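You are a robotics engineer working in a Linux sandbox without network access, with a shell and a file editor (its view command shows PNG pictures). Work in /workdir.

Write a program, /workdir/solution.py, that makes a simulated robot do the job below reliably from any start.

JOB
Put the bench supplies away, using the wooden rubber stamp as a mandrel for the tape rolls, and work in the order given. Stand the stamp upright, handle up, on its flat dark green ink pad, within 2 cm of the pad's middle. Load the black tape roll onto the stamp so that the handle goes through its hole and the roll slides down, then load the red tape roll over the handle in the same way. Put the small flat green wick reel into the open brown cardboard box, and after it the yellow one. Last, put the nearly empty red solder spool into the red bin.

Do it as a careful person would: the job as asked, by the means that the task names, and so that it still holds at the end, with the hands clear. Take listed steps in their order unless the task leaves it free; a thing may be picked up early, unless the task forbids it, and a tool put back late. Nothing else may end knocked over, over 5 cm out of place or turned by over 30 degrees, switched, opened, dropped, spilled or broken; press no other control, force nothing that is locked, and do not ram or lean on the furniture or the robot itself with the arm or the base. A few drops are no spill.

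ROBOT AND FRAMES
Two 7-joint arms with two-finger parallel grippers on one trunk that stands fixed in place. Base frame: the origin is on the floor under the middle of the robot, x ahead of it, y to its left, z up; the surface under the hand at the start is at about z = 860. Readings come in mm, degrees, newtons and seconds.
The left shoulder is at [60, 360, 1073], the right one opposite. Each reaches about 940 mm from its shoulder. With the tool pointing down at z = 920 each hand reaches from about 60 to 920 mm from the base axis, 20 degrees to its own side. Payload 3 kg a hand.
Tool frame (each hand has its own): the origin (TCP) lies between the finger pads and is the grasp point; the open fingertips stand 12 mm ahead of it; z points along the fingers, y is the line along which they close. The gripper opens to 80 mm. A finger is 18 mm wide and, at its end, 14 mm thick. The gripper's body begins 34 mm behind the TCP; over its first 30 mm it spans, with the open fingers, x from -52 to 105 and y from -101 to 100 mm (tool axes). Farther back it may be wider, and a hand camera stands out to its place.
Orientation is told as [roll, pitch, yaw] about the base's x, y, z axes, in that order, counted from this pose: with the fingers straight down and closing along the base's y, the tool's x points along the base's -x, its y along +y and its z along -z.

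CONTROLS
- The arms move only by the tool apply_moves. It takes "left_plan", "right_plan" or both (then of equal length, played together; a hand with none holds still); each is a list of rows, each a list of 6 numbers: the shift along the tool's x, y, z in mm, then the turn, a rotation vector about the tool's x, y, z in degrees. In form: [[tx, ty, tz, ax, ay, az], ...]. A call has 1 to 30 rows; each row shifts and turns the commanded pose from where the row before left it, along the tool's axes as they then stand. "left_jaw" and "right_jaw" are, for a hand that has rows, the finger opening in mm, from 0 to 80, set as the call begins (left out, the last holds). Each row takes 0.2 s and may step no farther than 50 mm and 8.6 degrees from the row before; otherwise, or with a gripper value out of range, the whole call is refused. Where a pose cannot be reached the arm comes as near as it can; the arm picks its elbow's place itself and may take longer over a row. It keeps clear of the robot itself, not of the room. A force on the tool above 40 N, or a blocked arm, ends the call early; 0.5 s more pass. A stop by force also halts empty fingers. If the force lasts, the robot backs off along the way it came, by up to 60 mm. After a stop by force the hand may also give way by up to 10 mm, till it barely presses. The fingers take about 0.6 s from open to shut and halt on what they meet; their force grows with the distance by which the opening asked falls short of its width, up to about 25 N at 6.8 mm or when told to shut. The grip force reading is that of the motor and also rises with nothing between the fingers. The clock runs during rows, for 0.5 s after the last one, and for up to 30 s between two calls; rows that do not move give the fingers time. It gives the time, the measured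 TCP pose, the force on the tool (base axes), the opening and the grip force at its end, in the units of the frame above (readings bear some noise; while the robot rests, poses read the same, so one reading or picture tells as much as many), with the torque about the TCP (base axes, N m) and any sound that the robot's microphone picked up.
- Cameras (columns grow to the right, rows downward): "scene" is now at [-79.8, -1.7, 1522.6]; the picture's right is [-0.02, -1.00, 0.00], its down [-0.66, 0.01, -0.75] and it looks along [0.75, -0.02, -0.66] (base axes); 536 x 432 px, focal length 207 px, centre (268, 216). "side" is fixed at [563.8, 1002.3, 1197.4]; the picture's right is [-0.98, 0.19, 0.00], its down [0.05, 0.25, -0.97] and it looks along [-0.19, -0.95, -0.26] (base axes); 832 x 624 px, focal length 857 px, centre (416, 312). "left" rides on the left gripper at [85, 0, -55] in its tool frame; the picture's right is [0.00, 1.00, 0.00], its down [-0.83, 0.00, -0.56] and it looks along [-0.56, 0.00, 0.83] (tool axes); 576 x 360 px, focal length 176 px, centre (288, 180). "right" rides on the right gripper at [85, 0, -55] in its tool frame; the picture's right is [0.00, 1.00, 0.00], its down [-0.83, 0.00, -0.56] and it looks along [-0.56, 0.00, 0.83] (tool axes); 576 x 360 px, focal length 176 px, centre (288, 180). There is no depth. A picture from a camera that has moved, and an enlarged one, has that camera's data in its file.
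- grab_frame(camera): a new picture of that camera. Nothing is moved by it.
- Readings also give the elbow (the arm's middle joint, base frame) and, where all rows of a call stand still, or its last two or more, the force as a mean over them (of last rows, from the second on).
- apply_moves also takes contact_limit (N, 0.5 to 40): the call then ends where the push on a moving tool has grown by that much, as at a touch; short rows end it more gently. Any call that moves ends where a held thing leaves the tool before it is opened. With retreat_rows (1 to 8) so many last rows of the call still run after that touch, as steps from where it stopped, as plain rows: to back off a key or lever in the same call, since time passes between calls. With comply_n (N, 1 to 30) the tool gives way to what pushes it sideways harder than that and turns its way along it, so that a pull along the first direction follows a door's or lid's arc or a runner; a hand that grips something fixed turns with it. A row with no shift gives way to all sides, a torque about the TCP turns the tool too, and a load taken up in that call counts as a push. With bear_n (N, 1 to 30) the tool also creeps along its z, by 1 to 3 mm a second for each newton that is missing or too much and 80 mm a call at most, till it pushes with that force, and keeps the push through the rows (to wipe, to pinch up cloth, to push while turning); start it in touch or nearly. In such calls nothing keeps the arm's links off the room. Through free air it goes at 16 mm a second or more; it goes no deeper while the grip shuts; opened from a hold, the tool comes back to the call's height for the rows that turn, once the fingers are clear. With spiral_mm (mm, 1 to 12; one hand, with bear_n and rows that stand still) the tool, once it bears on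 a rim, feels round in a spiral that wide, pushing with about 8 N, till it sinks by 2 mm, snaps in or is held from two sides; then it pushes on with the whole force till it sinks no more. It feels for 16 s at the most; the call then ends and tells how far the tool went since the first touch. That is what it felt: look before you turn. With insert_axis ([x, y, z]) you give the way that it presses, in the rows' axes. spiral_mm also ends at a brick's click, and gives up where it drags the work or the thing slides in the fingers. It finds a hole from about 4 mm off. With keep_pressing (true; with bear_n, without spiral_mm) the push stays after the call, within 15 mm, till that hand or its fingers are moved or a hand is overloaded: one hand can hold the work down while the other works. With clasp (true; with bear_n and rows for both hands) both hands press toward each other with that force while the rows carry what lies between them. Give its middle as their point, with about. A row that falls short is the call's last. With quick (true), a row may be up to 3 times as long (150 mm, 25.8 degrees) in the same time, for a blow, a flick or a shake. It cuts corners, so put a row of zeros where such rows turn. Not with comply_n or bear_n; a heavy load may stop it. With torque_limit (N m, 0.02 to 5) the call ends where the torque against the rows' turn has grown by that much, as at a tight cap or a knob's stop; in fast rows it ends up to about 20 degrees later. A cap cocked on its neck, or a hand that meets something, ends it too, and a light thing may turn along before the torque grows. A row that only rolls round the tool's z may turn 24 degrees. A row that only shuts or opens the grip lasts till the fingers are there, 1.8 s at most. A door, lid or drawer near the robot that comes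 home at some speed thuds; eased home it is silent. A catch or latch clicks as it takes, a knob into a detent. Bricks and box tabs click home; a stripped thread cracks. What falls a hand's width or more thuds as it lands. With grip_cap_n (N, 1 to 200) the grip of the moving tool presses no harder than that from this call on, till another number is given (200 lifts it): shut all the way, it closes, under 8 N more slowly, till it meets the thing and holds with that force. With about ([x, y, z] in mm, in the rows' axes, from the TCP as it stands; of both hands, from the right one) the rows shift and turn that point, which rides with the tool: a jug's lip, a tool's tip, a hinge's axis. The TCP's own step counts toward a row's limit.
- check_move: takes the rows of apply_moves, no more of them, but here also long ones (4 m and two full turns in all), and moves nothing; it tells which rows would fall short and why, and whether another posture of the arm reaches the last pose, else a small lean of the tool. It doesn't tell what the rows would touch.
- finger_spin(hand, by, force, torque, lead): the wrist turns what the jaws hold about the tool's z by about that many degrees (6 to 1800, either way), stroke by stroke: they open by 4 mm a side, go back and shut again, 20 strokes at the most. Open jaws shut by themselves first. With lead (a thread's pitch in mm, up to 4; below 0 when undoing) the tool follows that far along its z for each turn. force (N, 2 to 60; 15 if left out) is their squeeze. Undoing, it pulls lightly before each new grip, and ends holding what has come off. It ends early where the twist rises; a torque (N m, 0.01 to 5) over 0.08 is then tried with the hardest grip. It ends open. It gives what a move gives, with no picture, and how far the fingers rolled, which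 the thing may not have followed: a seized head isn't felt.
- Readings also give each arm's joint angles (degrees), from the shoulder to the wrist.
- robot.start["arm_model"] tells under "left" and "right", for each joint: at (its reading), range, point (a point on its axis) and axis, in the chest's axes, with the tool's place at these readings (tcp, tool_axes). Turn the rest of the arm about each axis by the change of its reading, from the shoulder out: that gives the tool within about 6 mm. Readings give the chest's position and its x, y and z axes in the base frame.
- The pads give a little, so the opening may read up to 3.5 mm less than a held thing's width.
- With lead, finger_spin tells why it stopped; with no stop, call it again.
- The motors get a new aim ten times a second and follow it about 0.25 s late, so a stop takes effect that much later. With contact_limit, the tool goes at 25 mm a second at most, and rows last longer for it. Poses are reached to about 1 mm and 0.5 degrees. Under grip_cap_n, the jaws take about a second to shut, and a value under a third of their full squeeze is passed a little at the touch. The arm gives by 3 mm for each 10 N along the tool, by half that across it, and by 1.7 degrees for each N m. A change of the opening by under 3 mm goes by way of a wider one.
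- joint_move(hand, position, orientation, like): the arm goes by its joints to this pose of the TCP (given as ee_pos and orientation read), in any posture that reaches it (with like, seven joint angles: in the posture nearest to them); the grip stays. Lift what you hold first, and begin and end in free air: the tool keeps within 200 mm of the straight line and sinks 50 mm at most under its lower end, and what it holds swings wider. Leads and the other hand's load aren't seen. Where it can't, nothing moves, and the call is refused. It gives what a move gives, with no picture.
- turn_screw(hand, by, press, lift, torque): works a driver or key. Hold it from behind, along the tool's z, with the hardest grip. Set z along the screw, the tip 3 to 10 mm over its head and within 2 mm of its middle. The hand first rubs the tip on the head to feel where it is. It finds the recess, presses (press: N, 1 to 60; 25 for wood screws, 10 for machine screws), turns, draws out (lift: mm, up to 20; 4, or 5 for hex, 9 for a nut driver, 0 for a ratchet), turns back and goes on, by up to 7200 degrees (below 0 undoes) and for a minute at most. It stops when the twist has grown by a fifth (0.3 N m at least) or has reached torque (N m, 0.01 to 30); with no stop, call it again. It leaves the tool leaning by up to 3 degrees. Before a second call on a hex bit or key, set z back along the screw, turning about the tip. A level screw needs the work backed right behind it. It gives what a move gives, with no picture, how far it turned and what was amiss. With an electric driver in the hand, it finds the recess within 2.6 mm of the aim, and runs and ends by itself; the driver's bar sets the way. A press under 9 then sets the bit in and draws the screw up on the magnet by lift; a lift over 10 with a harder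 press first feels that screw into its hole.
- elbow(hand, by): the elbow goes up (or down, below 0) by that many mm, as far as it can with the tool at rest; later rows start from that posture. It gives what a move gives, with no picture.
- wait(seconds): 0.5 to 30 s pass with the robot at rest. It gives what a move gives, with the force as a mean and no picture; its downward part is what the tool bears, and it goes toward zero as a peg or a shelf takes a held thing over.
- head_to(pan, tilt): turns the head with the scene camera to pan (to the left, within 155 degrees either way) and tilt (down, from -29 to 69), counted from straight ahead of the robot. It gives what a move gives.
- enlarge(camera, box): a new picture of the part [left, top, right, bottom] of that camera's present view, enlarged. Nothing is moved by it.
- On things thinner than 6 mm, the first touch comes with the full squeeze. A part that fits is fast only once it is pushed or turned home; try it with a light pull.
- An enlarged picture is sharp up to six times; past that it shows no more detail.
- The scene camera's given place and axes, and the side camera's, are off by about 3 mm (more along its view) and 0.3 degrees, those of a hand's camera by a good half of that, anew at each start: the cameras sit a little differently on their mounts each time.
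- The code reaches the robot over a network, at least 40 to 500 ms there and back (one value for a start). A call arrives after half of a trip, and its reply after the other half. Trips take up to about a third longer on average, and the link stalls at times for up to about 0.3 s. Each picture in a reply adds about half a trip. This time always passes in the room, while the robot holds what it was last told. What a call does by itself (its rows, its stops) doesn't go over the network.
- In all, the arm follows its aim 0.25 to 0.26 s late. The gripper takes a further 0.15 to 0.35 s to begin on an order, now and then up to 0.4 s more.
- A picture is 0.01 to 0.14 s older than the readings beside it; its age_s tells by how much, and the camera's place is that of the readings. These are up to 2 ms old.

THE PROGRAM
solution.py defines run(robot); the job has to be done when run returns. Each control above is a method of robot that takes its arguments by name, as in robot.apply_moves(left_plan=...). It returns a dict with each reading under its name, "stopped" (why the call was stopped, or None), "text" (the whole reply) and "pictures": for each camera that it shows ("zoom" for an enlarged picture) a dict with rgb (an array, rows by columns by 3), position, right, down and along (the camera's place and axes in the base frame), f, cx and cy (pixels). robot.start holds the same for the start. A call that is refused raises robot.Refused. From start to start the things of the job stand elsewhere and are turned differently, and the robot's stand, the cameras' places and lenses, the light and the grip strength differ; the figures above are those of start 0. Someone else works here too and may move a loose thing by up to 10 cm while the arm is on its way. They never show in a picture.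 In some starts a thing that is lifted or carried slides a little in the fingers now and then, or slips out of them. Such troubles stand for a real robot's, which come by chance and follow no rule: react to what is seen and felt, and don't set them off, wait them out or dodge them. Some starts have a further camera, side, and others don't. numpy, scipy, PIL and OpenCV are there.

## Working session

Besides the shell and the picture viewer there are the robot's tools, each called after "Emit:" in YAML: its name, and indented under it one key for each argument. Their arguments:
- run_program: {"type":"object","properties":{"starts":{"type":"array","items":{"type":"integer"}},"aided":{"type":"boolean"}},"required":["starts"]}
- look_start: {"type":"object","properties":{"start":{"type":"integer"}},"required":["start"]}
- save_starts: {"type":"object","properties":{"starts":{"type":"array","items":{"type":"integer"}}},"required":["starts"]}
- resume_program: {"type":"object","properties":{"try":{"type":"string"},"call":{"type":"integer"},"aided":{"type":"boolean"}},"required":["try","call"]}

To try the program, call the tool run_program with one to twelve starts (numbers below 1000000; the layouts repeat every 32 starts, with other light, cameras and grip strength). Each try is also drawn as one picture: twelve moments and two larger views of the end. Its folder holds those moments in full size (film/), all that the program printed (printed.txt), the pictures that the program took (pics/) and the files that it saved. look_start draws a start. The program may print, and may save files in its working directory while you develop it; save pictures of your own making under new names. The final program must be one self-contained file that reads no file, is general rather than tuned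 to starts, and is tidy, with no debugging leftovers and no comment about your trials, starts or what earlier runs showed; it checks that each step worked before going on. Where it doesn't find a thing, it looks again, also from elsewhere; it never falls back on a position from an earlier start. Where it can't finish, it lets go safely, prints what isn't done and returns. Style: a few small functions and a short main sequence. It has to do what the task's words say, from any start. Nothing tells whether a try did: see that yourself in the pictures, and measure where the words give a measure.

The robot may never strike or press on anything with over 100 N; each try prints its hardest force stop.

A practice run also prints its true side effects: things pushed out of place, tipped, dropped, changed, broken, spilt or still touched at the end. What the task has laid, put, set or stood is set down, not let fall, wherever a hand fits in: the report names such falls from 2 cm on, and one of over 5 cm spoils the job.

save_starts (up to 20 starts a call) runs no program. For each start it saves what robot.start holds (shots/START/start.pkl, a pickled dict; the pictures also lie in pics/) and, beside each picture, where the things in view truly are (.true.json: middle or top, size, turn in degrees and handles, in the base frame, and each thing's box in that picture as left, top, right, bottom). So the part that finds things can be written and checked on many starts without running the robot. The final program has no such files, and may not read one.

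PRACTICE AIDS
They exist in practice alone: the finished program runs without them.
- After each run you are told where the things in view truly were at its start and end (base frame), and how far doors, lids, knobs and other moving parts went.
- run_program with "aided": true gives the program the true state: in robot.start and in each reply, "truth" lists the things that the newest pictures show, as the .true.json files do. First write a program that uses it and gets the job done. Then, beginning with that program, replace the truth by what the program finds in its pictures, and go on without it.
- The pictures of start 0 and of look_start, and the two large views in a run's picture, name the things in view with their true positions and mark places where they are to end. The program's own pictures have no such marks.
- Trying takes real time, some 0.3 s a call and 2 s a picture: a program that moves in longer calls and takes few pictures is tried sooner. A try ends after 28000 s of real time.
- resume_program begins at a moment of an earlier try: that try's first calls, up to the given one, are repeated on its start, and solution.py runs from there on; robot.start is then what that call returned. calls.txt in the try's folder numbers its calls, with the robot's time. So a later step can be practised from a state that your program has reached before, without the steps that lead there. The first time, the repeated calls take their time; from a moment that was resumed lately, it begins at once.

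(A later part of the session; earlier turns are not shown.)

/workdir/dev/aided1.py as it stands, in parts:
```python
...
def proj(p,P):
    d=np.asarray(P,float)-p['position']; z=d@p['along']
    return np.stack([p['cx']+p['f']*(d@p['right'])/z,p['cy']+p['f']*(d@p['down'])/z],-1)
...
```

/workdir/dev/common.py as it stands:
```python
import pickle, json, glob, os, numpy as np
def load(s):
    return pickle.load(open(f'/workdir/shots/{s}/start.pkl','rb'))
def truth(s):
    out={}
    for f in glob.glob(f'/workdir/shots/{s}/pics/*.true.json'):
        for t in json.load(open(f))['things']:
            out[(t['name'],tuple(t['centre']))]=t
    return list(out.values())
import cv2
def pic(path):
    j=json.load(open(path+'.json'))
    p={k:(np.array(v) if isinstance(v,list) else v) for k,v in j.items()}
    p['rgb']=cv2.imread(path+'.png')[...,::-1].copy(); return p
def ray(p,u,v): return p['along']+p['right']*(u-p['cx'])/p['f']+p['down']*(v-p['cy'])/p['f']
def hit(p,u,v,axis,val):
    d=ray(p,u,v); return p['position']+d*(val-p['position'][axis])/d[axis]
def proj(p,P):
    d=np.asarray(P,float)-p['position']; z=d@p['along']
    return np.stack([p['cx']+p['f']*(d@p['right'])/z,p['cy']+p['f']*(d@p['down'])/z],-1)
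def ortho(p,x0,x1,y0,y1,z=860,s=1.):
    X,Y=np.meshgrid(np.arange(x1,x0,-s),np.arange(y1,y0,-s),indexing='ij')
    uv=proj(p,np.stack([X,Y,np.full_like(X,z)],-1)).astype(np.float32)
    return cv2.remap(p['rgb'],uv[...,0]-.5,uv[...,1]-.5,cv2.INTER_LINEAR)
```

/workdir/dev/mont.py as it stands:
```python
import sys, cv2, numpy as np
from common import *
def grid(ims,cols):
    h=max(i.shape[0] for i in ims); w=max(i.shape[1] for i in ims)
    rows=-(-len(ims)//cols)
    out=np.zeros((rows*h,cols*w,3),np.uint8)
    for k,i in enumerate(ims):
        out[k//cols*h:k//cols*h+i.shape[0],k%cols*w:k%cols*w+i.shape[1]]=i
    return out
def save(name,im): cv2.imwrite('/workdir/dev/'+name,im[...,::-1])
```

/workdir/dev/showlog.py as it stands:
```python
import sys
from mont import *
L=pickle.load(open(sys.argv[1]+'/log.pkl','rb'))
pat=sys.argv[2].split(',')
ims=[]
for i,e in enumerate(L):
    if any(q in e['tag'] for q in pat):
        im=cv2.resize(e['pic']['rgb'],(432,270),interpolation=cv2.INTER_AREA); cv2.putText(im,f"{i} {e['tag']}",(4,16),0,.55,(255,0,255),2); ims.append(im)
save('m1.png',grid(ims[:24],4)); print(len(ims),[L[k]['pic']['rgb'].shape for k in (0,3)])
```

```bash
cd /workdir/dev; python showlog.py ../runs/005_start3 park,hoverfull,destfull; cp m1.png m2.png; python showlog.py ../runs/005_start3 "hover ,near,dest ,inhand,after"; cat ../runs/006_start9/printed.txt | head -80 | cut -c1-220
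```

```text
16 [(360, 576, 3), (360, 576, 3)]
30 [(360, 576, 3), (360, 576, 3)]
   0.9 right go [ 571.4 -220.8 1163.5] 0 err [0.  0.1 0. ] [0.0, 0.0, 0.0] gap 80.0 F [0.0, -0.7, -0.4] 0.0  
   2.6 right go [ 470. -430. 1170.] 0 err [-0.4 -0.1 -0.9] [0.2, -0.1, 0.0] gap 80.0 F [-0.3, 0.0, -0.3] 0.1  
   3.8 left go [ 584.5  316.9 1050. ] 0 err [-0.2  1.3  1.3] [-0.1, 0.0, -0.1] gap 80.0 F [-0.7, -0.8, 0.4] 0.1  
   5.8 left go [545.  81. 990.] 0 err [-0.1  0.7  0.2] [0.1, 0.0, 0.0] gap 50.0 F [0.8, -0.3, 0.9] 0.1  
   9.8 left go [545.  81. 945.] 0 err [-0.7  1.1  1.1] [-0.1, 0.0, -0.1] gap 50.0 F [-0.3, -0.1, -0.2] 0.0  
  14.7 left go [545.  81. 960.] 0 err [0.  0.2 1.4] [-0.1, 0.0, -0.1] gap 50.0 F [-0.1, -0.1, -0.8] 0.1  
  15.5 left go [545.  81. 960.] 0 err [ 0.1  0.1 -0.8] [-0.1, 0.0, -0.1] gap 50.0 F [0.8, 0.2, 0.1] 0.1  
  16.2 left go [544.9  80.9 960.8] 0 err [ 0.2  0.3 -1.4] [-0.1, 0.0, -0.1] gap 50.0 F [-0.3, -0.7, 0.0] 0.1  
  17.0 left go [544.8  80.7 961.4] 0 err [ 0.4  0.3 -0.7] [-0.1, 0.0, -0.1] gap 50.0 F [-0.2, 0.3, -0.1] 0.1  
  17.8 left go [544.6  80.7 960.7] 0 err [ 0.3  0.6 -1.2] [-0.1, 0.0, -0.1] gap 50.0 F [1.0, -0.1, -0.5] 0.0  
  19.8 left go [544.6  80.7 900. ] 0 err [-0.2 -0.2 -2. ] [-0.1, 0.0, -0.1] gap 50.0 F [-0.1, -0.7, 0.3] 0.0  
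  21.0 left go [545.  81. 889.] 0 err [0.  1.6 0. ] [-0.1, 0.0, -0.1] gap 50.0 F [-0.2, 0.3, 0.2] 0.0  
  21.8 left go [545.   79.4 889. ] 0 err [0.8 1.  0. ] [-0.1, 0.0, -0.1] gap 50.0 F [-0.2, 0.2, -0.6] 0.0  
  22.6 left go [544.2  80.  889. ] 0 err [0.3 0.8 0.8] [-0.1, 0.0, -0.1] gap 50.0 F [-0.8, 0.1, -0.3] 0.1  
  23.3 left go [544.7  80.2 888.2] 0 err [0.7 0.3 0.1] [-0.1, 0.0, -0.1] gap 50.0 F [0.1, 0.8, 0.2] 0.1  
  24.1 left go [544.3  80.7 888.9] 0 err [ 0.3  1.1 -0.4] [-0.1, 0.0, -0.1] gap 50.0 F [0.3, 0.7, -0.6] 0.1  
  26.1 left go [544.3  80.7 888.9] 0 err [ 0.5  1.1 -0.5] [0.3, -0.1, 0.3] gap 10.8 F [-0.6, -0.1, -0.3] 27.8  
  27.7 left go [544.3  80.7 950. ] 0 err [-0.6  0.6 -1.2] [0.3, -0.1, 0.3] gap 10.7 F [-0.7, -0.1, -0.7] 27.6  
  29.3 left go [554. 262. 950.] 0 err [0.2 1.1 1. ] [-0.2, 0.0, 0.3] gap 10.9 F [0.0, -1.1, -0.4] 28.4  
  30.1 left go [553.8 260.9 949. ] 0 err [0.3 1.4 0.7] [-0.1, 0.0, -0.2] gap 10.9 F [-0.8, -0.3, -1.1] 27.6  
  31.6 left go [553.8 260.9 905. ] 0 err [ 0.1 -0.7  1.4] [-0.1, -0.1, -0.2] gap 10.9 F [-0.2, 0.1, -0.3] 28.4  
  33.6 left go [553.8 260.9 896. ] 0 err [ 1.6 -1.   3.8] [-0.1, 0.0, -0.2] gap 10.9 F [-0.3, 0.3, 0.1] 28.3 stopped in row 7 (left hand): the force on the tool changed by as much as was asked; the c 
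  35.4 left go [553.8 260.9 899.8] 0 err [ 1.6 -1.   0.1] [-0.1, 0.0, -0.2] gap 49.9 F [0.2, 0.8, -0.1] 0.1  
  36.8 left go [553.8 260.9 960. ] 0 err [ 0.3 -0.9  0.6] [-0.1, 0.0, -0.2] gap 49.9 F [1.0, -0.6, -0.6] 0.1  
   MOVED stamp [545.0, 81.0, 890.0] -131.0 -> [555.0, 260.0, 900.0] -134.0 0
RELEASE 0 0 [-0.4  0.1  0.2] -134.0 0
  37.7 left go [553.8 260.9 960. ] 0 err [ 0.5 -0.7  1.1] [-0.1, 0.0, -0.2] gap 49.9 F [0.2, 0.5, 1.2] 0.0  
  38.5 left go [555. 260. 960.] 0 err [ 0.3 -0.1 -0.7] [-0.1, 0.0, -0.2] gap 49.9 F [0.6, 0.3, -0.3] 0.0  
  39.3 left go [554.7 260.1 960.7] 0 err [-0.3 -0.1 -0.2] [-0.1, 0.0, -0.2] gap 49.9 F [-0.1, 0.5, -0.7] 0.0  
  40.1 left go [555.3 260.1 960.2] 0 err [ 0.1 -0.2 -0.7] [-0.1, 0.0, -0.2] gap 49.9 F [0.6, 0.3, 0.7] 0.0  
  40.9 left go [554.9 260.2 960.7] 0 err [ 0.5 -0.4 -0.2] [-0.1, 0.0, -0.2] gap 49.9 F [-0.6, -1.3, -0.6] 0.1  
  41.6 left go [554.5 260.4 960.2] 0 err [ 0.9 -0.6  0.2] [-0.1, 0.0, -0.2] gap 49.9 F [0.7, -0.9, 0.0] 0.0  
  43.4 left go [554.5 260.4 910. ] 0 err [-0.1  0.8 -1. ] [-0.1, 0.1, 0.3] gap 49.9 F [-0.7, 0.3, 0.9] 0.1  
  44.6 left go [555. 260. 899.] 0 err [ 0.1 -0.4  0. ] [-0.1, 0.1, -0.2] gap 49.9 F [-0.2, -0.5, -0.7] 0.0  
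  46.2 left go [555. 260. 899.] 0 err [ 0.2 -0.4  0. ] [-0.1, 0.1, -0.2] gap 11.1 F [-0.4, -0.1, 0.5] 28.4  
  47.6 left go [555. 260. 950.] 0 err [-0.1 -0.5  0.1] [-0.1, 0.1, -0.2] gap 11.1 F [-0.6, 0.1, 0.3] 28.2  
  48.6 left go [554. 262. 950.] 0 err [ 0.5  0.  -0.3] [0.4, 0.0, -0.2] gap 11.1 F [0.8, -1.0, -0.4] 28.3  
  50.1 left go [554. 262. 905.] 0 err [ 1.2 -0.1  1.3] [0.4, -0.1, -0.2] gap 11.1 F [0.4, 0.2, -0.9] 28.2  
  52.5 left go [554. 262. 896.] 0 err [ 1.  -0.2  3. ] [0.4, 0.0, -0.2] gap 11.1 F [-0.2, 0.0, 1.0] 27.7 stopped in row 9 (left hand): the force on the tool changed by as much as was asked; the c 
  53.9 left go [554. 262. 899.] 0 err [ 0.9 -0.2  0. ] [0.4, 0.0, -0.2] gap 15.0 F [-0.3, 0.0, -0.5] 0.1  
  55.5 left go [554. 262. 899.] 0 err [ 0.9 -0.2  0. ] [0.4, 0.0, -0.2] gap 49.8 F [0.5, 0.2, 0.4] 0.0  
  56.8 left go [554. 262. 960.] 0 err [-0.4 -1.5 -0.9] [0.4, 0.0, -0.2] gap 49.8 F [0.4, 0.2, 0.1] 0.1  
RELEASE 1 0 [0.  0.2 1. ] -134.0 0
  57.8 left go [554. 262. 960.] 0 err [-0.3 -1.3 -0.8] [0.4, 0.0, -0.2] gap 49.8 F [-0.3, -0.6, 0.1] 0.1  
  58.5 left go [555. 262. 960.] 0 err [ 0.6  0.2 -0.3] [-0.1, 0.1, 0.3] gap 49.8 F [0.4, -0.1, -0.9] 0.0  
  59.3 left go [554.4 261.8 960.3] 0 err [1.6 0.6 0.4] [-0.1, 0.1, 0.3] gap 49.8 F [0.6, 0.4, -0.7] 0.0  
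  60.1 left go [553.4 261.4 959.6] 0 err [0.6 1.1 1. ] [-0.1, 0.0, 0.3] gap 49.8 F [-0.2, 0.0, 0.1] 0.0  
  60.9 left go [554.4 260.9 959. ] 0 err [0.5 1.2 0.6] [-0.1, 0.1, 0.3] gap 49.8 F [-0.3, -0.4, 1.4] 0.1  
  62.5 left go [554.4 260.9 910. ] 0 err [0.2 1.1 0.9] [-0.1, 0.1, 0.3] gap 49.8 F [0.9, -0.5, 0.1] 0.1  
  63.7 left go [555. 262. 899.] 0 err [ 1.6 -0.5 -0.1] [-0.1, -0.2, -0.1] gap 49.8 F [-0.6, -0.1, 0.9] 0.0  
  64.5 left go [553.4 262.5 899.1] 0 err [ 1.  -0.6 -0.4] [-0.2, -0.3, -0.1] gap 49.8 F [0.0, 0.8, 0.1] 0.0  
  65.2 left go [554.  262.6 899.4] 0 err [ 0.9 -0.2 -1.1] [-0.1, -0.2, -0.1] gap 49.8 F [-0.5, 0.3, -0.4] 0.0  
  66.0 left go [554.1 262.2 900.1] 0 err [ 0.8 -0.2 -1.5] [-0.2, -0.3, -0.1] gap 49.8 F [0.8, -0.6, 0.3] 0.0  
  69.8 left go [554.1 262.2 900.1] 0 err [ 1.   0.2 -0.9] [-0.1, -0.3, -0.1] gap 11.5 F [-0.1, 0.5, 0.6] 11.1  
  71.2 left go [554.1 262.2 950. ] 0 err [ 0.8  0.4 -1.3] [-0.2, -0.3, -0.1] gap 11.5 F [0.2, 0.3, -0.5] 10.9  
  72.0 left go [554. 262. 950.] 0 err [-0.1 -0.2  0.4] [-0.1, 0.2, -0.1] gap 11.5 F [0.3, -0.5, -0.2] 11.1  
  73.5 left go [554. 262. 905.] 0 err [ 0.8 -0.7  1.3] [-0.1, 0.2, -0.2] gap 11.5 F [0.0, -0.2, -0.5] 10.8  
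  75.8 left go [554. 262. 896.] 0 err [0.4 0.  3.3] [-0.1, 0.2, -0.1] gap 11.5 F [0.0, -0.6, 0.9] 10.9 stopped in row 8 (left hand): the force on the tool changed by as much as was asked; the c 
  77.4 left go [554.  262.  899.3] 0 err [0.4 0.  0. ] [-0.1, 0.2, -0.1] gap 50.2 F [0.2, 0.3, 0.3] 0.1  
  78.8 left go [554. 262. 960.] 0 err [ 0.7 -2.7  1.5] [0.0, 0.2, -0.1] gap 50.2 F [-1.1, 0.4, 0.2] 0.1  
RELEASE 2 0 [-0.4  0.   0.7] -135.0 0
  79.7 left go [554. 262. 960.] 0 err [ 0.8 -2.7  1.3] [-0.1, 0.2, -0.1] gap 50.2 F [0.7, -0.6, 0.9] 0.1  
  80.5 left go [554. 262. 960.] 0 err [-0.7 -0.1  0.3] [0.3, -0.3, -0.1] gap 50.2 F [-1.0, 0.4, -0.2] 0.1  
  81.3 left go [554.7 262.1 959.7] 0 err [-1.2  1.3  0.5] [0.2, -0.2, -0.1] gap 50.2 F [-0.6, 0.2, 0.7] 0.0  
  82.1 left go [555.2 260.7 959.5] 0 err [-0.4  1.2 -0.4] [0.2, -0.1, -0.1] gap 50.2 F [-0.2, 0.4, 1.2] 0.0  
  82.8 left go [554.4 260.8 960.4] 0 err [-0.5  1.1  0. ] [0.2, -0.2, -0.1] gap 50.2 F [-0.1, 0.0, 0.0] 0.0  
  84.6 left go [554.4 260.8 910. ] 0 err [-0.3  2.3 -1. ] [0.2, -0.1, -0.1] gap 50.2 F [0.3, 0.0, 0.4] 0.0  
  85.8 left go [554. 262. 899.] 0 err [-0.3  0.3  0.1] [0.2, -0.1, -0.1] gap 50.2 F [0.6, 0.1, -0.2] 0.1  
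  87.6 left go [554. 262. 899.] 0 err [-0.3  0.4  0.1] [0.2, -0.2, 0.3] gap 11.0 F [0.9, -0.9, 0.3] 28.0  
  89.0 left go [554. 262. 950.] 0 err [-0.3  0.2  0. ] [0.2, -0.1, 0.3] gap 11.0 F [0.3, 1.0, 0.7] 28.2  
  89.8 left go [554. 262. 950.] 0 err [-0.3  0.2 -0.1] [-0.3, -0.1, -0.2] gap 11.0 F [0.1, 0.5, -0.8] 28.0  
  91.4 left go [554. 262. 905.] 0 err [-0.4 -0.1 -0.2] [-0.3, -0.1, -0.2] gap 11.0 F [-0.4, -0.3, 0.2] 28.0  
  93.7 left go [554. 262. 896.] 0 err [-0.2 -0.4  3.2] [-0.3, -0.1, -0.2] gap 11.0 F [-0.2, 0.2, 0.4] 28.5 stopped in row 9 (left hand): the force on the tool changed by as much as was asked; the c 
  95.1 left go [554.  262.  899.2] 0 err [-0.2 -0.4  0. ] [-0.3, -0.1, -0.2] gap 11.6 F [0.1, -0.4, -0.3] 4.5  
  96.8 left go [554.  262.  899.2] 0 err [-0.2 -0.4  0. ] [-0.3, -0.1, -0.2] gap 49.4 F [0.6, 0.0, 1.0] 0.1  
  98.2 left go [554. 262. 960.] 0 err [-1.2  0.1  0.4] [-0.3, -0.1, -0.2] gap 49.4 F [0.2, -0.5, 0.4] 0.0  
RELEASE 3 0 [0.2 0.4 0.8] -135.0 0
  99.2 left go [554. 262. 960.] 0 err [-1.1  0.2  0.1] [-0.3, -0.1, -0.2] gap 49.4 F [0.2, 0.2, 0.5] 0.1  
 100.5 left go [554. 262. 960.] 25 err [ 0.7  0.5 -0.4] [0.3, 0.1, 25.4] gap 49.4 F [-1.2, 0.4, 1.1] 0.1  
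 101.5 left go [553.3 261.5 960.4] 25 err [ 1.2  0.2 -0.3] [0.2, 0.1, 25.2] gap 49.4 F [0.2, 0.0, -0.2] 0.0  
```

View /workdir/dev/m2.png

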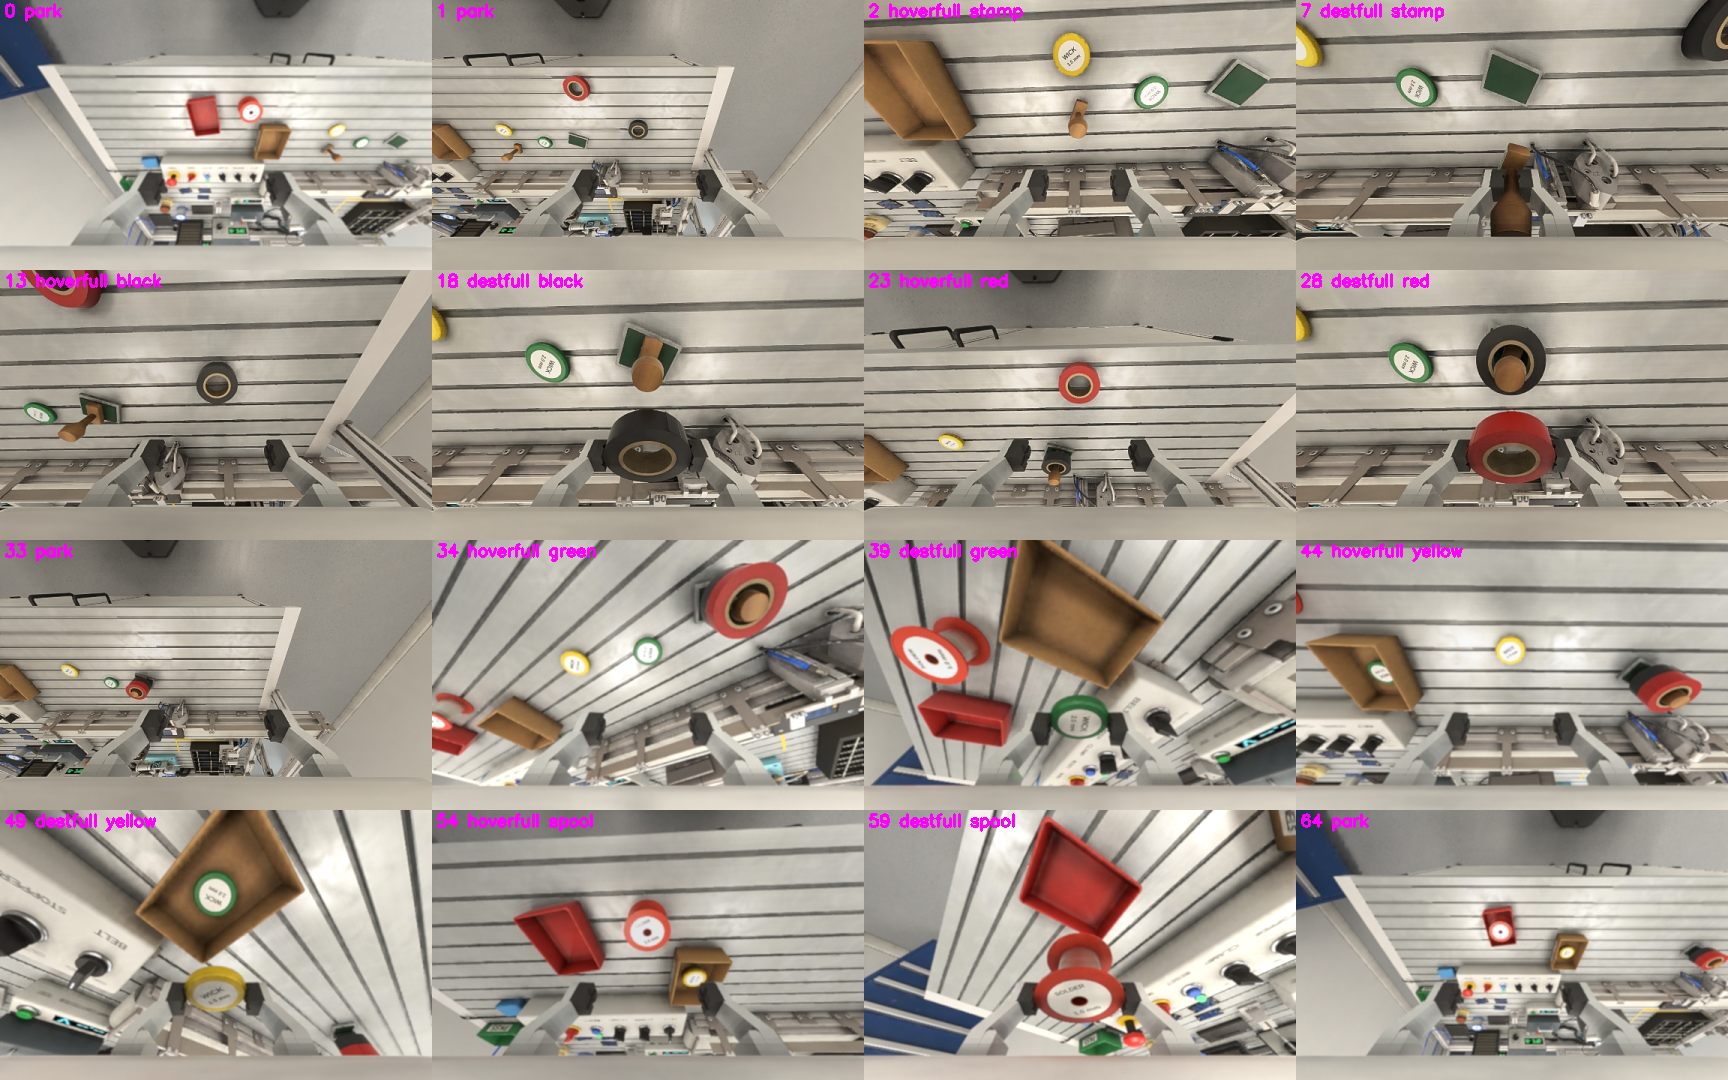

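View /workdir/dev/m1.png

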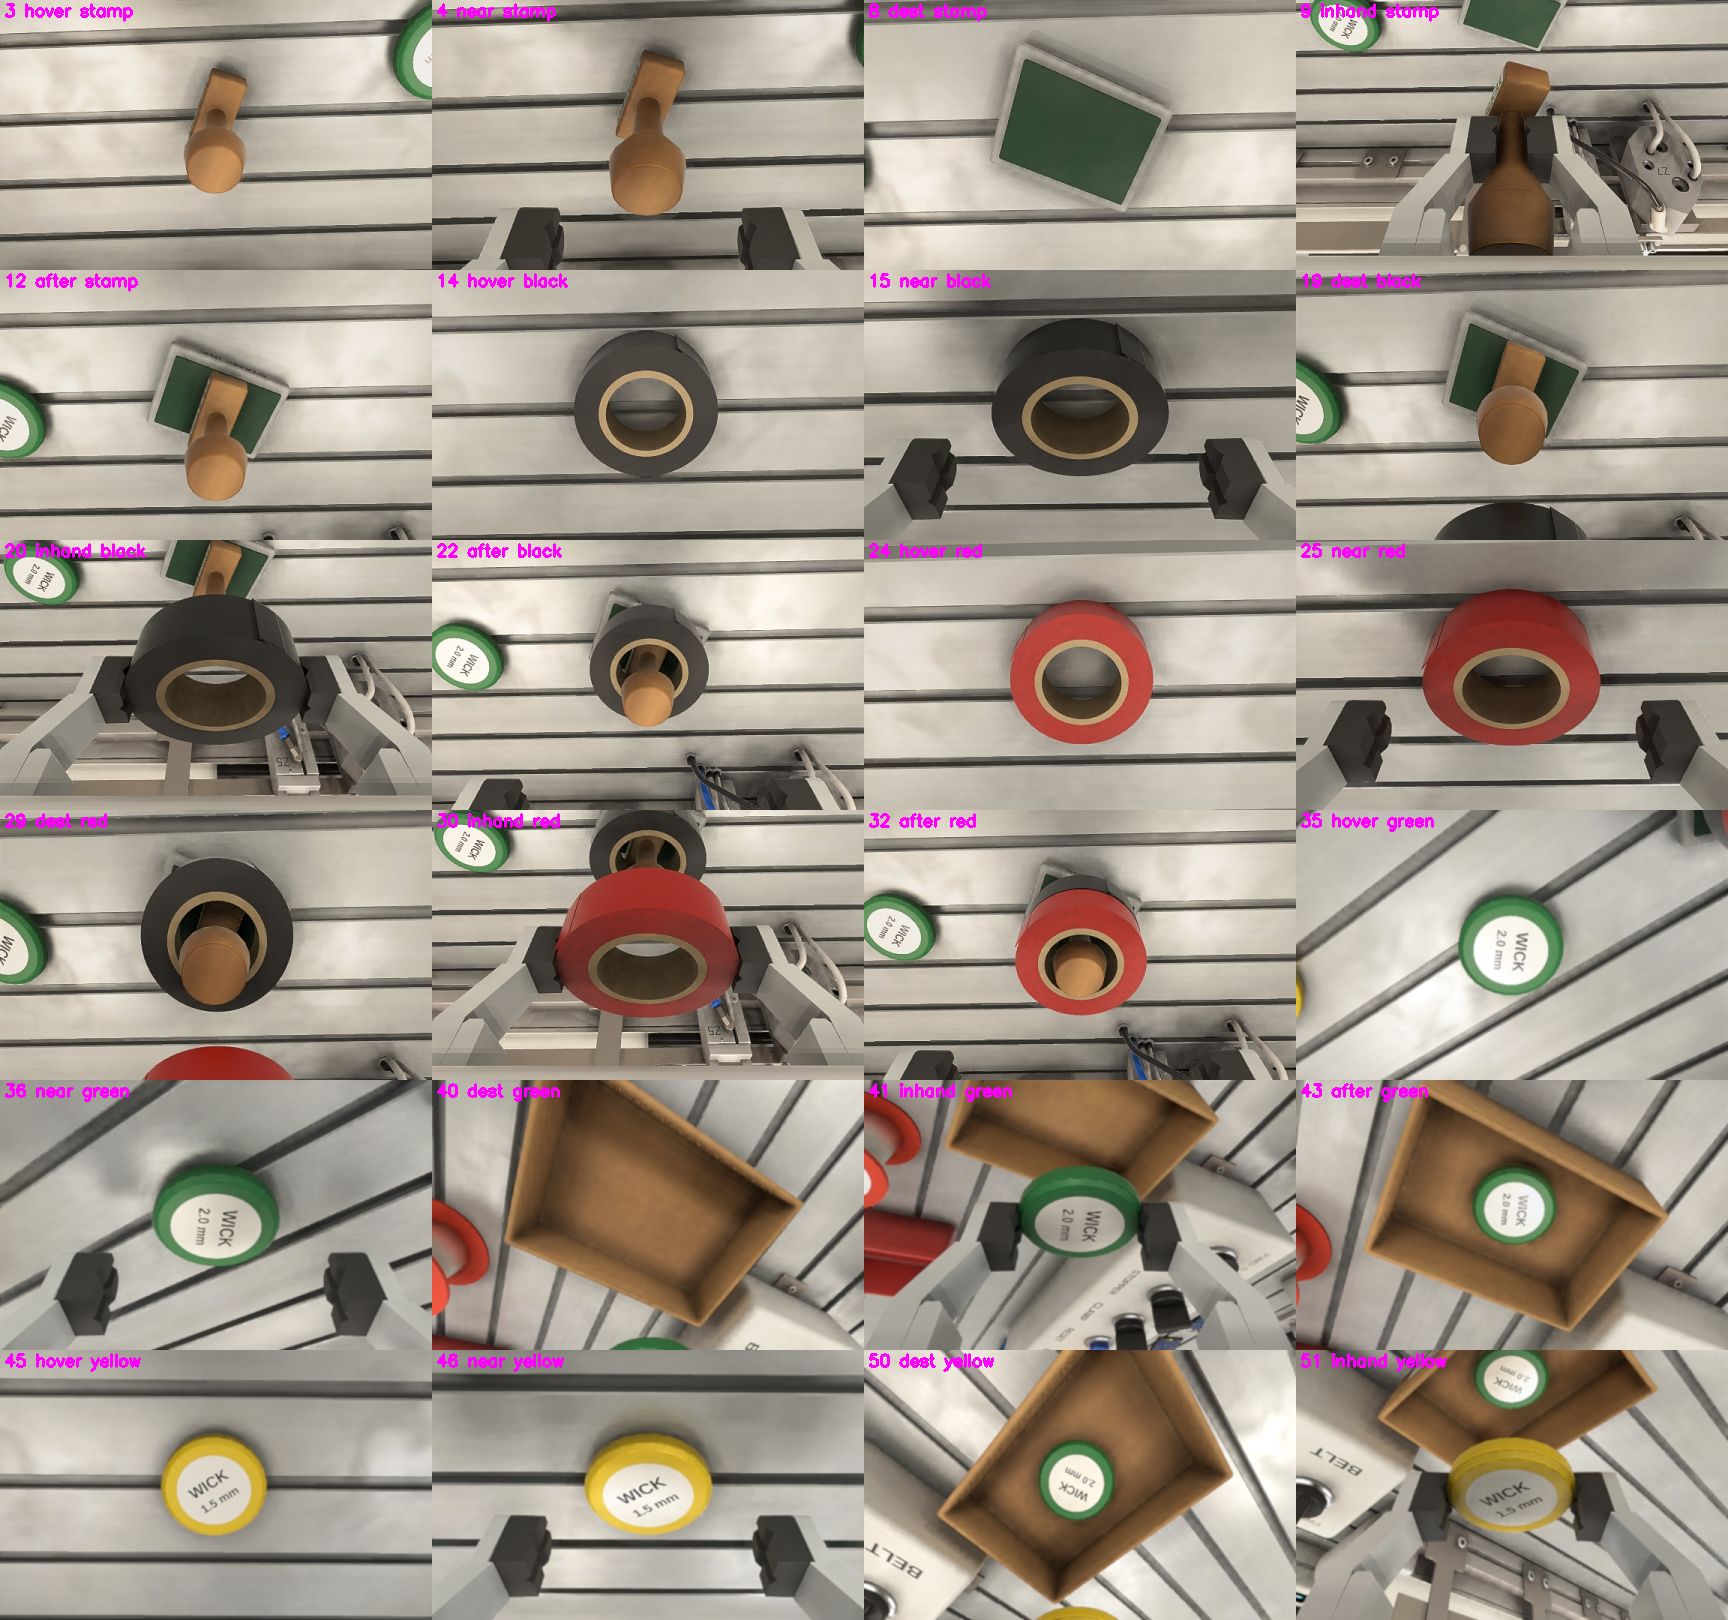

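```bash
cd /workdir; grep -n "RELEASE\|MOVED" runs/006_start9/printed.txt | cut -c1-200; ls runs/006_start9 runs/006_start9/film runs/006_start9/pics | head -80
```

```text
25:   MOVED stamp [545.0, 81.0, 890.0] -131.0 -> [555.0, 260.0, 900.0] -134.0 0
26:RELEASE 0 0 [-0.4  0.1  0.2] -134.0 0
43:RELEASE 1 0 [0.  0.2 1. ] -134.0 0
61:RELEASE 2 0 [-0.4  0.   0.7] -135.0 0
77:RELEASE 3 0 [0.2 0.4 0.8] -135.0 0
95:RELEASE 0 25 [-1.  -0.2  0.7] -160.0 0
115:RELEASE 1 25 [-0.1 -0.6  0.8] 175.0 0
136:RELEASE 2 25 [1.3 0.6 0.8] 151.0 0
154:RELEASE 3 25 [-0.1  0.   1.4] 126.0 0
171:RELEASE 0 -25 [0.2 0.7 1. ] 151.0 0
188:   MOVED stamp [554.0, 262.0, 900.0] 151.0 -> [554.0, 243.0, 960.0] 174.0 1
189:RELEASE 1 -25 [  0.2 -19.9  60.1] 174.0 1
209:RELEASE 2 -25 [  0.5 -18.9  60.1] 174.0 0
228:   MOVED stamp [554.0, 244.0, 960.0] 174.0 -> [554.0, 270.0, 900.0] 174.0 0
229:RELEASE 3 -25 [ 0.3  8.  -0.1] 174.0 0
247:   MOVED stamp [554.0, 270.0, 900.0] 174.0 -> [555.0, 262.0, 900.0] -147.0 0
248:RELEASE 0 -40 [0.2 0.4 0.8] -147.0 0
265:RELEASE 1 -40 [-0.4 -1.3  0.9] -106.0 0
288:RELEASE 2 -40 [-0.2  0.1  0.5] -66.0 0
305:RELEASE 3 -40 [-0.1  0.5  1. ] -26.0 0
runs/006_start9:
calls.txt
film
film.png
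pics
printed.txt
solution.py

runs/006_start9/film:
00_0s.png
01_26s.png
02_43s.png
03_64s.png
04_88s.png
05_110s.png
06_129s.png
07_167s.png
08_207s.png
09_258s.png
10_303s.png
11_368s.png

runs/006_start9/pics:
000_left.json
000_left.png
000_right.json
000_right.png
000_scene.json
000_scene.png
000_side.json
000_side.png
003_right.json
003_right.png
008_zoom.json
008_zoom.png
033_zoom.json
033_zoom.png
053_zoom.json
053_zoom.png
075_zoom.json
075_zoom.png
094_zoom.json
094_zoom.png
116_zoom.json
116_zoom.png
139_zoom.json
139_zoom.png
163_zoom.json
163_zoom.png
183_zoom.json
183_zoom.png
202_zoom.json
202_zoom.png
221_zoom.json
221_zoom.png
242_zoom.json
242_zoom.png
263_zoom.json
263_zoom.png
282_zoom.json
282_zoom.png
300_zoom.json
300_zoom.png
325_zoom.json
325_zoom.png
343_zoom.json
343_zoom.png
```

```bash
cd /workdir; sed -n 171,230p runs/006_start9/printed.txt | cut -c1-200; cd dev; python -c "
from mont import *
ims=[pic('../runs/006_start9/pics/%s_zoom'%k)['rgb'] for k in ('202','221','242','263')]
save('m1.png',grid(ims,2))"
```

```text
RELEASE 0 -25 [0.2 0.7 1. ] 151.0 0
 211.3 left go [553.6 262.1 960. ] 0 err [ 0.  -1.  -1.2] [0.0, -0.1, 0.1] gap 50.0 F [-0.3, 0.5, 0.0] 0.1  
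 212.7 left go [554. 262. 960.] -25 err [-0.1  0.8  0.4] [0.0, -0.1, -25.2] gap 50.0 F [0.3, 0.6, 0.1] 0.1  
 213.4 left go [554.1 261.2 959.6] -25 err [-0.3  1.2  0.8] [0.0, -0.1, -25.1] gap 50.0 F [1.0, 0.5, 0.1] 0.1  
 215.0 left go [554.1 261.2 910. ] -25 err [0.2 1.  0.2] [0.0, 0.0, -25.1] gap 50.0 F [0.0, -0.9, -0.1] 0.1  
 216.2 left go [554. 262. 899.] -25 err [-0.3  0.   0.6] [0.0, -0.1, -25.1] gap 50.0 F [-0.2, -0.1, -0.8] 0.1  
 217.0 left go [554.3 262.  898.4] -25 err [-0.7  0.   1.1] [0.0, -0.1, -25.1] gap 50.0 F [0.2, -0.1, 0.0] 0.0  
 217.8 left go [554.7 262.  897.9] -25 err [-1.3 -1.   0.6] [0.0, -0.1, -25.1] gap 50.0 F [0.2, 0.6, -0.1] 0.1  
 218.6 left go [555.3 263.  898.4] -25 err [-1.1 -0.7  0.3] [0.0, -0.1, -25.1] gap 50.0 F [0.1, 0.0, 0.0] 0.1  
 220.1 left go [555.3 263.  898.4] -25 err [-1.1 -0.6  0.2] [0.0, -0.1, -25.1] gap 10.9 F [-0.2, -0.9, 0.6] 28.0  
 221.5 left go [555.3 263.  950. ] -25 err [-0.4 -0.8  1. ] [0.0, 0.0, -25.0] gap 11.0 F [-0.1, -0.3, -1.1] 27.9  
 223.0 left go [554. 262. 950.] 0 err [ 0.  -0.3 -0.2] [0.0, -0.2, -0.2] gap 11.5 F [0.0, 0.4, 0.6] 28.0  
 224.6 left go [554. 262. 905.] 0 err [-0.8  1.1  0.8] [0.0, -0.2, -0.2] gap 10.8 F [0.4, 0.3, -0.4] 28.2  
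 226.6 left go [554. 262. 896.] 0 err [-0.2  0.9  3.9] [0.0, -0.2, -0.2] gap 10.8 F [-0.3, -0.8, -0.3] 28.2 stopped in row 7 (left hand): the force on the tool changed by as much as was asked; the c 
 228.0 left go [554.  262.  899.9] 0 err [-0.2  0.9 -0.1] [0.0, -0.2, -0.2] gap 14.8 F [-0.1, -0.7, 0.8] 0.1  
 229.6 left go [554.  262.  899.9] 0 err [-0.2  0.9 -0.1] [0.0, -0.2, -0.2] gap 50.2 F [0.5, -0.4, 0.4] 0.0  
 230.9 left go [554. 262. 960.] 0 err [-0.4  0.   0.1] [0.0, -0.1, -0.2] gap 50.2 F [0.5, 0.5, -1.3] 0.1  
   MOVED stamp [554.0, 262.0, 900.0] 151.0 -> [554.0, 243.0, 960.0] 174.0 1
RELEASE 1 -25 [  0.2 -19.9  60.1] 174.0 1
 231.9 left go [554. 262. 960.] 0 err [-0.4  0.   0.2] [0.0, -0.2, -0.2] gap 50.2 F [-0.3, -0.3, -0.4] 0.1  
 233.3 left go [554. 243. 960.] -25 err [ 1.3  0.2 -0.3] [0.1, 0.4, -25.2] gap 50.2 F [0.1, 0.1, -0.1] 0.1  
 234.0 left go [552.7 242.8 960.3] -25 err [ 0.1 -0.4 -1. ] [0.1, 0.4, -25.0] gap 50.2 F [0.4, -0.4, -0.3] 0.2  
 234.8 left go [553.9 243.4 961. ] -25 err [ 0.3 -0.3 -0.5] [0.1, 0.4, -25.0] gap 50.2 F [-0.4, -0.1, -0.5] 0.1  
 235.6 left go [553.9 243.4 970. ] -25 err [-0.8  1.2 -0.8] [0.1, 0.4, -24.9] gap 50.2 F [0.0, 0.6, -0.8] 0.0  
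 236.8 left go [554. 243. 959.] -25 err [ 0.8 -0.3  0.8] [-0.2, -0.2, -24.9] gap 50.2 F [-0.8, 0.5, -0.7] 0.1  
 237.6 left go [553.2 243.3 958.2] -25 err [ 0.6 -0.8  0. ] [-0.2, -0.2, -25.0] gap 50.2 F [-0.1, 0.2, -0.5] 0.0  
 238.4 left go [553.4 243.8 959. ] -25 err [ 0.4 -1.   0.3] [-0.2, -0.2, -25.0] gap 50.2 F [-0.2, -0.2, -0.3] 0.1  
 242.2 left go [553.4 243.8 959. ] -25 err [ 0.4 -0.8  0.1] [-0.2, -0.2, -25.0] gap 11.5 F [-0.2, -0.3, 0.0] 11.3  
 242.9 left go [553.4 243.8 950. ] -25 err [ 0.9 -1.3 -0.5] [-0.2, -0.2, -24.9] gap 11.5 F [-0.1, 0.0, -0.1] 11.4  
 244.3 left go [554. 262. 950.] 0 err [0.3 0.9 1.3] [-0.2, 0.0, 0.1] gap 11.5 F [0.4, -0.2, -0.8] 11.5  
 245.1 left go [553.7 261.1 948.7] 0 err [0.4 0.1 1.3] [-0.2, 0.0, -0.1] gap 11.5 F [0.1, -0.1, -0.4] 11.2  
 245.9 left go [553.6 261.9 948.7] 0 err [ 0.4 -0.7  0.2] [-0.2, 0.0, -0.1] gap 11.4 F [-0.6, -0.3, 0.5] 10.8  
 246.7 left go [553.6 262.7 949.8] 0 err [0.7 0.1 0.4] [-0.2, 0.0, -0.1] gap 11.4 F [-0.7, 0.2, -0.4] 10.9  
 247.5 left go [553.3 261.9 949.6] 0 err [-0.4  0.1  0.2] [-0.2, 0.0, -0.1] gap 11.4 F [0.8, 0.3, 0.4] 11.0  
 249.1 left go [553.3 261.9 905. ] 0 err [1.1 1.2 0.4] [-0.2, 0.0, -0.1] gap 11.4 F [-0.1, -1.0, -0.3] 11.2  
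 251.4 left go [553.3 261.9 896. ] 0 err [0.2 1.  3.9] [-0.2, 0.0, -0.1] gap 11.4 F [0.2, 0.1, 0.6] 10.9 stopped in row 9 (left hand): the force on the tool changed by as much as was asked; the c 
 253.0 left go [553.3 261.9 899.9] 0 err [ 0.2  1.  -0.1] [-0.2, 0.0, -0.1] gap 50.1 F [0.4, -0.2, 0.4] 0.0  
 254.4 left go [553.3 261.9 960. ] 0 err [-0.   1.4 -0.2] [-0.2, 0.0, -0.1] gap 50.1 F [0.7, 1.3, -0.6] 0.0  
RELEASE 2 -25 [  0.5 -18.9  60.1] 174.0 0
 255.3 left go [553.3 261.9 960. ] 0 err [-0.   1.3 -0.4] [-0.2, 0.0, -0.1] gap 50.1 F [0.7, 0.7, -0.5] 0.2  
 256.7 left go [554. 244. 960.] -25 err [-0.1 -1.3  0.8] [0.3, 0.1, -25.2] gap 50.1 F [0.4, 0.8, 0.3] 0.0  
 257.5 left go [554.1 245.3 959.2] -25 err [-0.9 -1.2 -0.2] [0.3, 0.1, -24.9] gap 50.1 F [0.5, 0.4, -0.8] 0.0  
 258.3 left go [554.9 245.2 960.2] -25 err [-0.6 -1.4 -0.1] [0.3, 0.1, -24.9] gap 50.1 F [0.8, -0.4, -0.6] 0.1  
 259.1 left go [554.9 245.2 970. ] -25 err [-0.7 -1.4 -0.6] [0.3, 0.1, -24.9] gap 50.1 F [1.3, -0.3, -0.4] 0.1  
 260.2 left go [554. 244. 959.] -25 err [0.1 0.2 0.5] [-0.2, 0.0, -24.9] gap 50.1 F [0.1, -0.2, -0.8] 0.1  
 261.8 left go [554. 244. 959.] -25 err [0.2 0.2 0.4] [-0.2, 0.0, -24.9] gap 11.0 F [0.0, -0.2, -1.2] 28.0  
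 262.6 left go [554. 244. 950.] -25 err [ 1.5 -0.4  0.9] [-0.2, 0.0, -24.9] gap 11.0 F [-0.4, 0.5, 0.4] 28.4  
 264.0 left go [554. 262. 950.] 0 err [-1.5  1.4  0.4] [0.2, -0.1, -0.2] gap 11.0 F [0.6, 0.7, -0.1] 28.3  
 264.8 left go [555.5 260.6 949.6] 0 err [-1.1  1.6 -0.2] [0.2, -0.1, -0.1] gap 11.0 F [-0.3, 0.1, -0.6] 28.0  
 265.6 left go [555.1 260.4 950.2] 0 err [-0.5  0.6 -0.2] [0.2, -0.1, -0.1] gap 11.0 F [0.1, -0.2, 0.2] 28.3  
 266.4 left go [554.5 261.4 950.2] 0 err [-0.3  1.5 -0.3] [0.2, -0.1, -0.1] gap 11.0 F [0.0, 0.4, 0.5] 27.3  
 267.1 left go [554.3 260.5 950.3] 0 err [-0.3  1.3 -0.5] [0.2, -0.1, -0.1] gap 11.0 F [-0.5, -0.3, 0.3] 27.7  
 268.7 left go [554.3 260.5 905. ] 0 err [-1.1  1.3 -0.4] [0.2, -0.1, -0.1] gap 10.8 F [0.1, 0.5, 0.5] 27.9  
 270.8 left go [554.3 260.5 896. ] 0 err [-0.6  1.5  4.1] [0.2, -0.1, -0.1] gap 10.8 F [0.5, -0.9, 0.6] 27.9 stopped in row 7 (left hand): the force on the tool changed by as much as was asked; the c 
 272.1 left go [554.3 260.5 900.1] 0 err [-0.6  1.5 -0.1] [0.2, -0.1, -0.1] gap 11.1 F [-0.1, 0.2, -0.2] 3.0  
 273.9 left go [554.3 260.5 900.1] 0 err [-0.7  1.5 -0.1] [0.2, -0.1, -0.1] gap 49.9 F [0.6, -0.5, -0.5] 0.1  
 275.1 left go [554.3 260.5 960. ] 0 err [-0.1 -0.3  0.5] [0.2, -0.1, -0.1] gap 49.9 F [-0.1, 0.1, 0.0] 0.1  
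   MOVED stamp [554.0, 244.0, 960.0] 174.0 -> [554.0, 270.0, 900.0] 174.0 0
RELEASE 3 -25 [ 0.3  8.  -0.1] 174.0 0
 276.0 left go [554.3 260.5 960. ] 0 err [ 0.2 -0.2  0.7] [0.2, -0.1, -0.1] gap 49.9 F [-0.9, -0.2, -0.6] 0.1  
```

View /workdir/dev/m1.png

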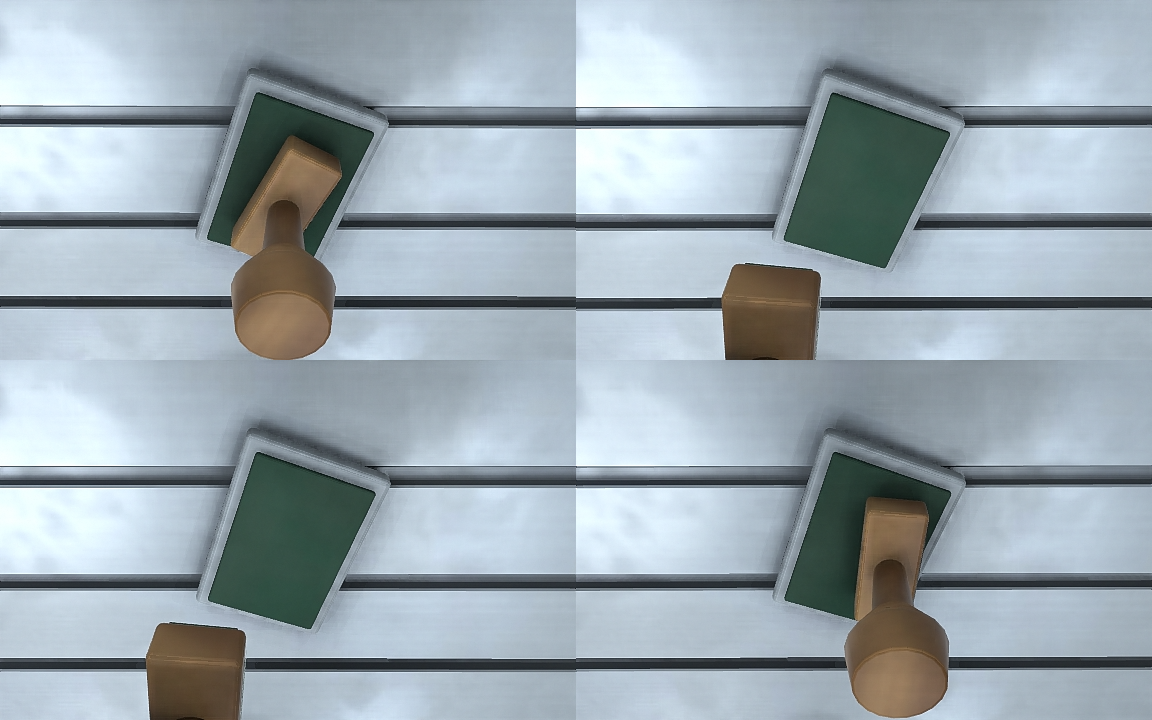

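```bash
cd /workdir/dev; cat > stats.py <<'E'
from mont import *
import matplotlib
E
python -c "import matplotlib; print(matplotlib.__version__)"; cat > stats.py <<'E'
from mont import *
def circ(r,z,n=24): a=np.arange(n)*2*np.pi/n; return np.c_[r*np.cos(a),r*np.sin(a),np.full(n,z)]
def samp(p,P):
    uv=proj(p,P); ok=(uv>2).all(1)&(uv<[573,357]).all(1)
    uv=uv[ok].astype(int); return p['rgb'][uv[:,1],uv[:,0]].astype(float)
def hsv(c): return cv2.cvtColor(np.float32(c).reshape(-1,1,3),cv2.COLOR_RGB2HSV).reshape(-1,3)
parts={'stamp':[('head',circ(7,60))],'black':[('black',circ(26,19)),('ring',circ(18.9,19))],'red':[('redt',circ(26,19)),('ring',circ(18.9,19))],'green':[('green',circ(19.5,9)),('label',circ(13,9))],'yellow':[('yellow',circ(19.5,9))],'spool':[('spool',circ(26,42))],'pad':[('pad',circ(14,10.5))],'box':[('box',circ(25,4))],'bin':[('bin',circ(25,4))]}
out={}
for d in sorted(glob.glob('../runs/00[45]_start*')):
    L=pickle.load(open(d+'/log.pkl','rb'))
    for e in L:
        k,*n=e['tag'].split()
        if k not in('hover','near','dest','inhand'): continue
        n=n[0]
        if k=='dest': n={'stamp':'pad','black':'stamp','red':'stamp','green':'box','yellow':'box','spool':'bin'}[n]
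        p=e['pic']; px=p['rgb'].reshape(-1,3).astype(float)[::7]
        s=(px.max(1)-px.min(1))/(px.max(1)+1); g=px[(s<.3)&(px.max(1)>90)]
        w=np.median(g,0)
        t=e['world'][n]; o=np.array([*t['centre'][:2],t['foot_top_z'][0]])
        for name,P in parts[n]:
            c=samp(p,o+P)
            if len(c)<5: continue
            h=np.median(hsv(c/w),0); hh=hsv(c/w)[:,0]; h[0]=np.median((hh+60)%360-60)
            out.setdefault((name,'hand' if k=='inhand' else 'table'),[]).append([*h,*w])
for k,v in sorted(out.items()):
    v=np.array(v); print(k,len(v),'H',np.percentile(v[:,0],[0,10,50,90,100]).round(),'S',np.percentile(v[:,1],[0,10,50,90,100]).round(2),'V',np.percentile(v[:,2],[0,10,50,90,100]).round(2))
E
python stats.py
python - <<'E'
from mont import *
ims=[]
for s in range(0,22):
    p=load(s)['pictures']['left' if s%2 else 'right']['rgb']; ims.append(cv2.resize(p,(432,270),interpolation=cv2.INTER_AREA))
save('m1.png',grid(ims,4))
E
```

```text
('bin', 'table') 7 H [2. 2. 2. 2. 3.] S [0.65 0.66 0.67 0.68 0.68] V [0.76 0.77 0.8  0.83 0.85]
('black', 'hand') 6 H [  0.  10.  85. 246. 259.] S [0.02 0.02 0.03 0.03 0.04] V [0.31 0.32 0.36 0.43 0.48]
('black', 'table') 35 H [-10.  -6.  14.  27.  44.] S [0.01 0.02 0.02 0.05 0.05] V [0.32 0.32 0.37 0.4  0.42]
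('box', 'table') 14 H [28. 28. 29. 31. 31.] S [0.45 0.46 0.48 0.51 0.52] V [0.35 0.42 0.62 0.82 0.85]
('green', 'hand') 7 H [133. 133. 135. 137. 137.] S [0.04 0.13 0.33 0.45 0.45] V [0.54 0.54 0.56 0.82 1.  ]
('green', 'table') 16 H [127. 130. 133. 134. 134.] S [0.05 0.35 0.38 0.43 0.45] V [0.65 0.66 0.75 0.8  0.82]
('head', 'hand') 6 H [16. 18. 23. 27. 29.] S [0.03 0.09 0.18 0.22 0.23] V [0.27 0.28 0.31 0.59 0.86]
('head', 'table') 27 H [26. 27. 28. 29. 30.] S [0.45 0.46 0.48 0.54 0.54] V [0.59 0.61 0.76 0.93 1.01]
('label', 'hand') 7 H [ 30.  36.  68. 102. 121.] S [0.02 0.02 0.03 0.05 0.07] V [0.9  0.93 1.04 1.17 1.22]
('label', 'table') 16 H [ 17.  27.  36. 162. 208.] S [0.01 0.02 0.04 0.07 0.09] V [0.99 1.2  1.33 1.38 1.43]
('pad', 'table') 7 H [133. 133. 137. 139. 140.] S [0.28 0.28 0.29 0.31 0.31] V [0.35 0.35 0.37 0.38 0.38]
('redt', 'hand') 7 H [-1. -0.  0.  1.  2.] S [0.46 0.48 0.51 0.53 0.56] V [0.67 0.68 0.72 0.79 0.79]
('redt', 'table') 18 H [1. 1. 1. 2. 2.] S [0.58 0.59 0.62 0.62 0.63] V [0.81 0.84 0.92 0.98 0.99]
('ring', 'hand') 13 H [31. 33. 34. 35. 36.] S [0.26 0.28 0.31 0.32 0.33] V [0.61 0.63 0.66 0.73 0.76]
('ring', 'table') 53 H [24. 34. 35. 37. 37.] S [0.17 0.28 0.3  0.32 0.33] V [0.62 0.86 0.95 1.   1.03]
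('spool', 'hand') 7 H [ 3.  3.  5.  9. 15.] S [0.21 0.37 0.56 0.65 0.66] V [0.82 0.83 0.85 0.9  0.92]
('spool', 'table') 14 H [4. 5. 5. 6. 7.] S [0.61 0.61 0.63 0.66 0.66] V [0.89 0.92 1.02 1.12 1.18]
('yellow', 'hand') 7 H [47. 47. 48. 48. 49.] S [0.61 0.61 0.64 0.66 0.68] V [0.72 0.84 0.96 1.09 1.1 ]
('yellow', 'table') 14 H [47. 47. 48. 48. 58.] S [0.61 0.62 0.69 0.73 0.73] V [1.09 1.13 1.24 1.3  1.32]Traceback (most recent call last):
  File "<string>", line 1, in <module>
    import matplotlib; print(matplotlib.__version__)
    ^^^^^^^^^^^^^^^^^
ModuleNotFoundError: No module named 'matplotlib'
```

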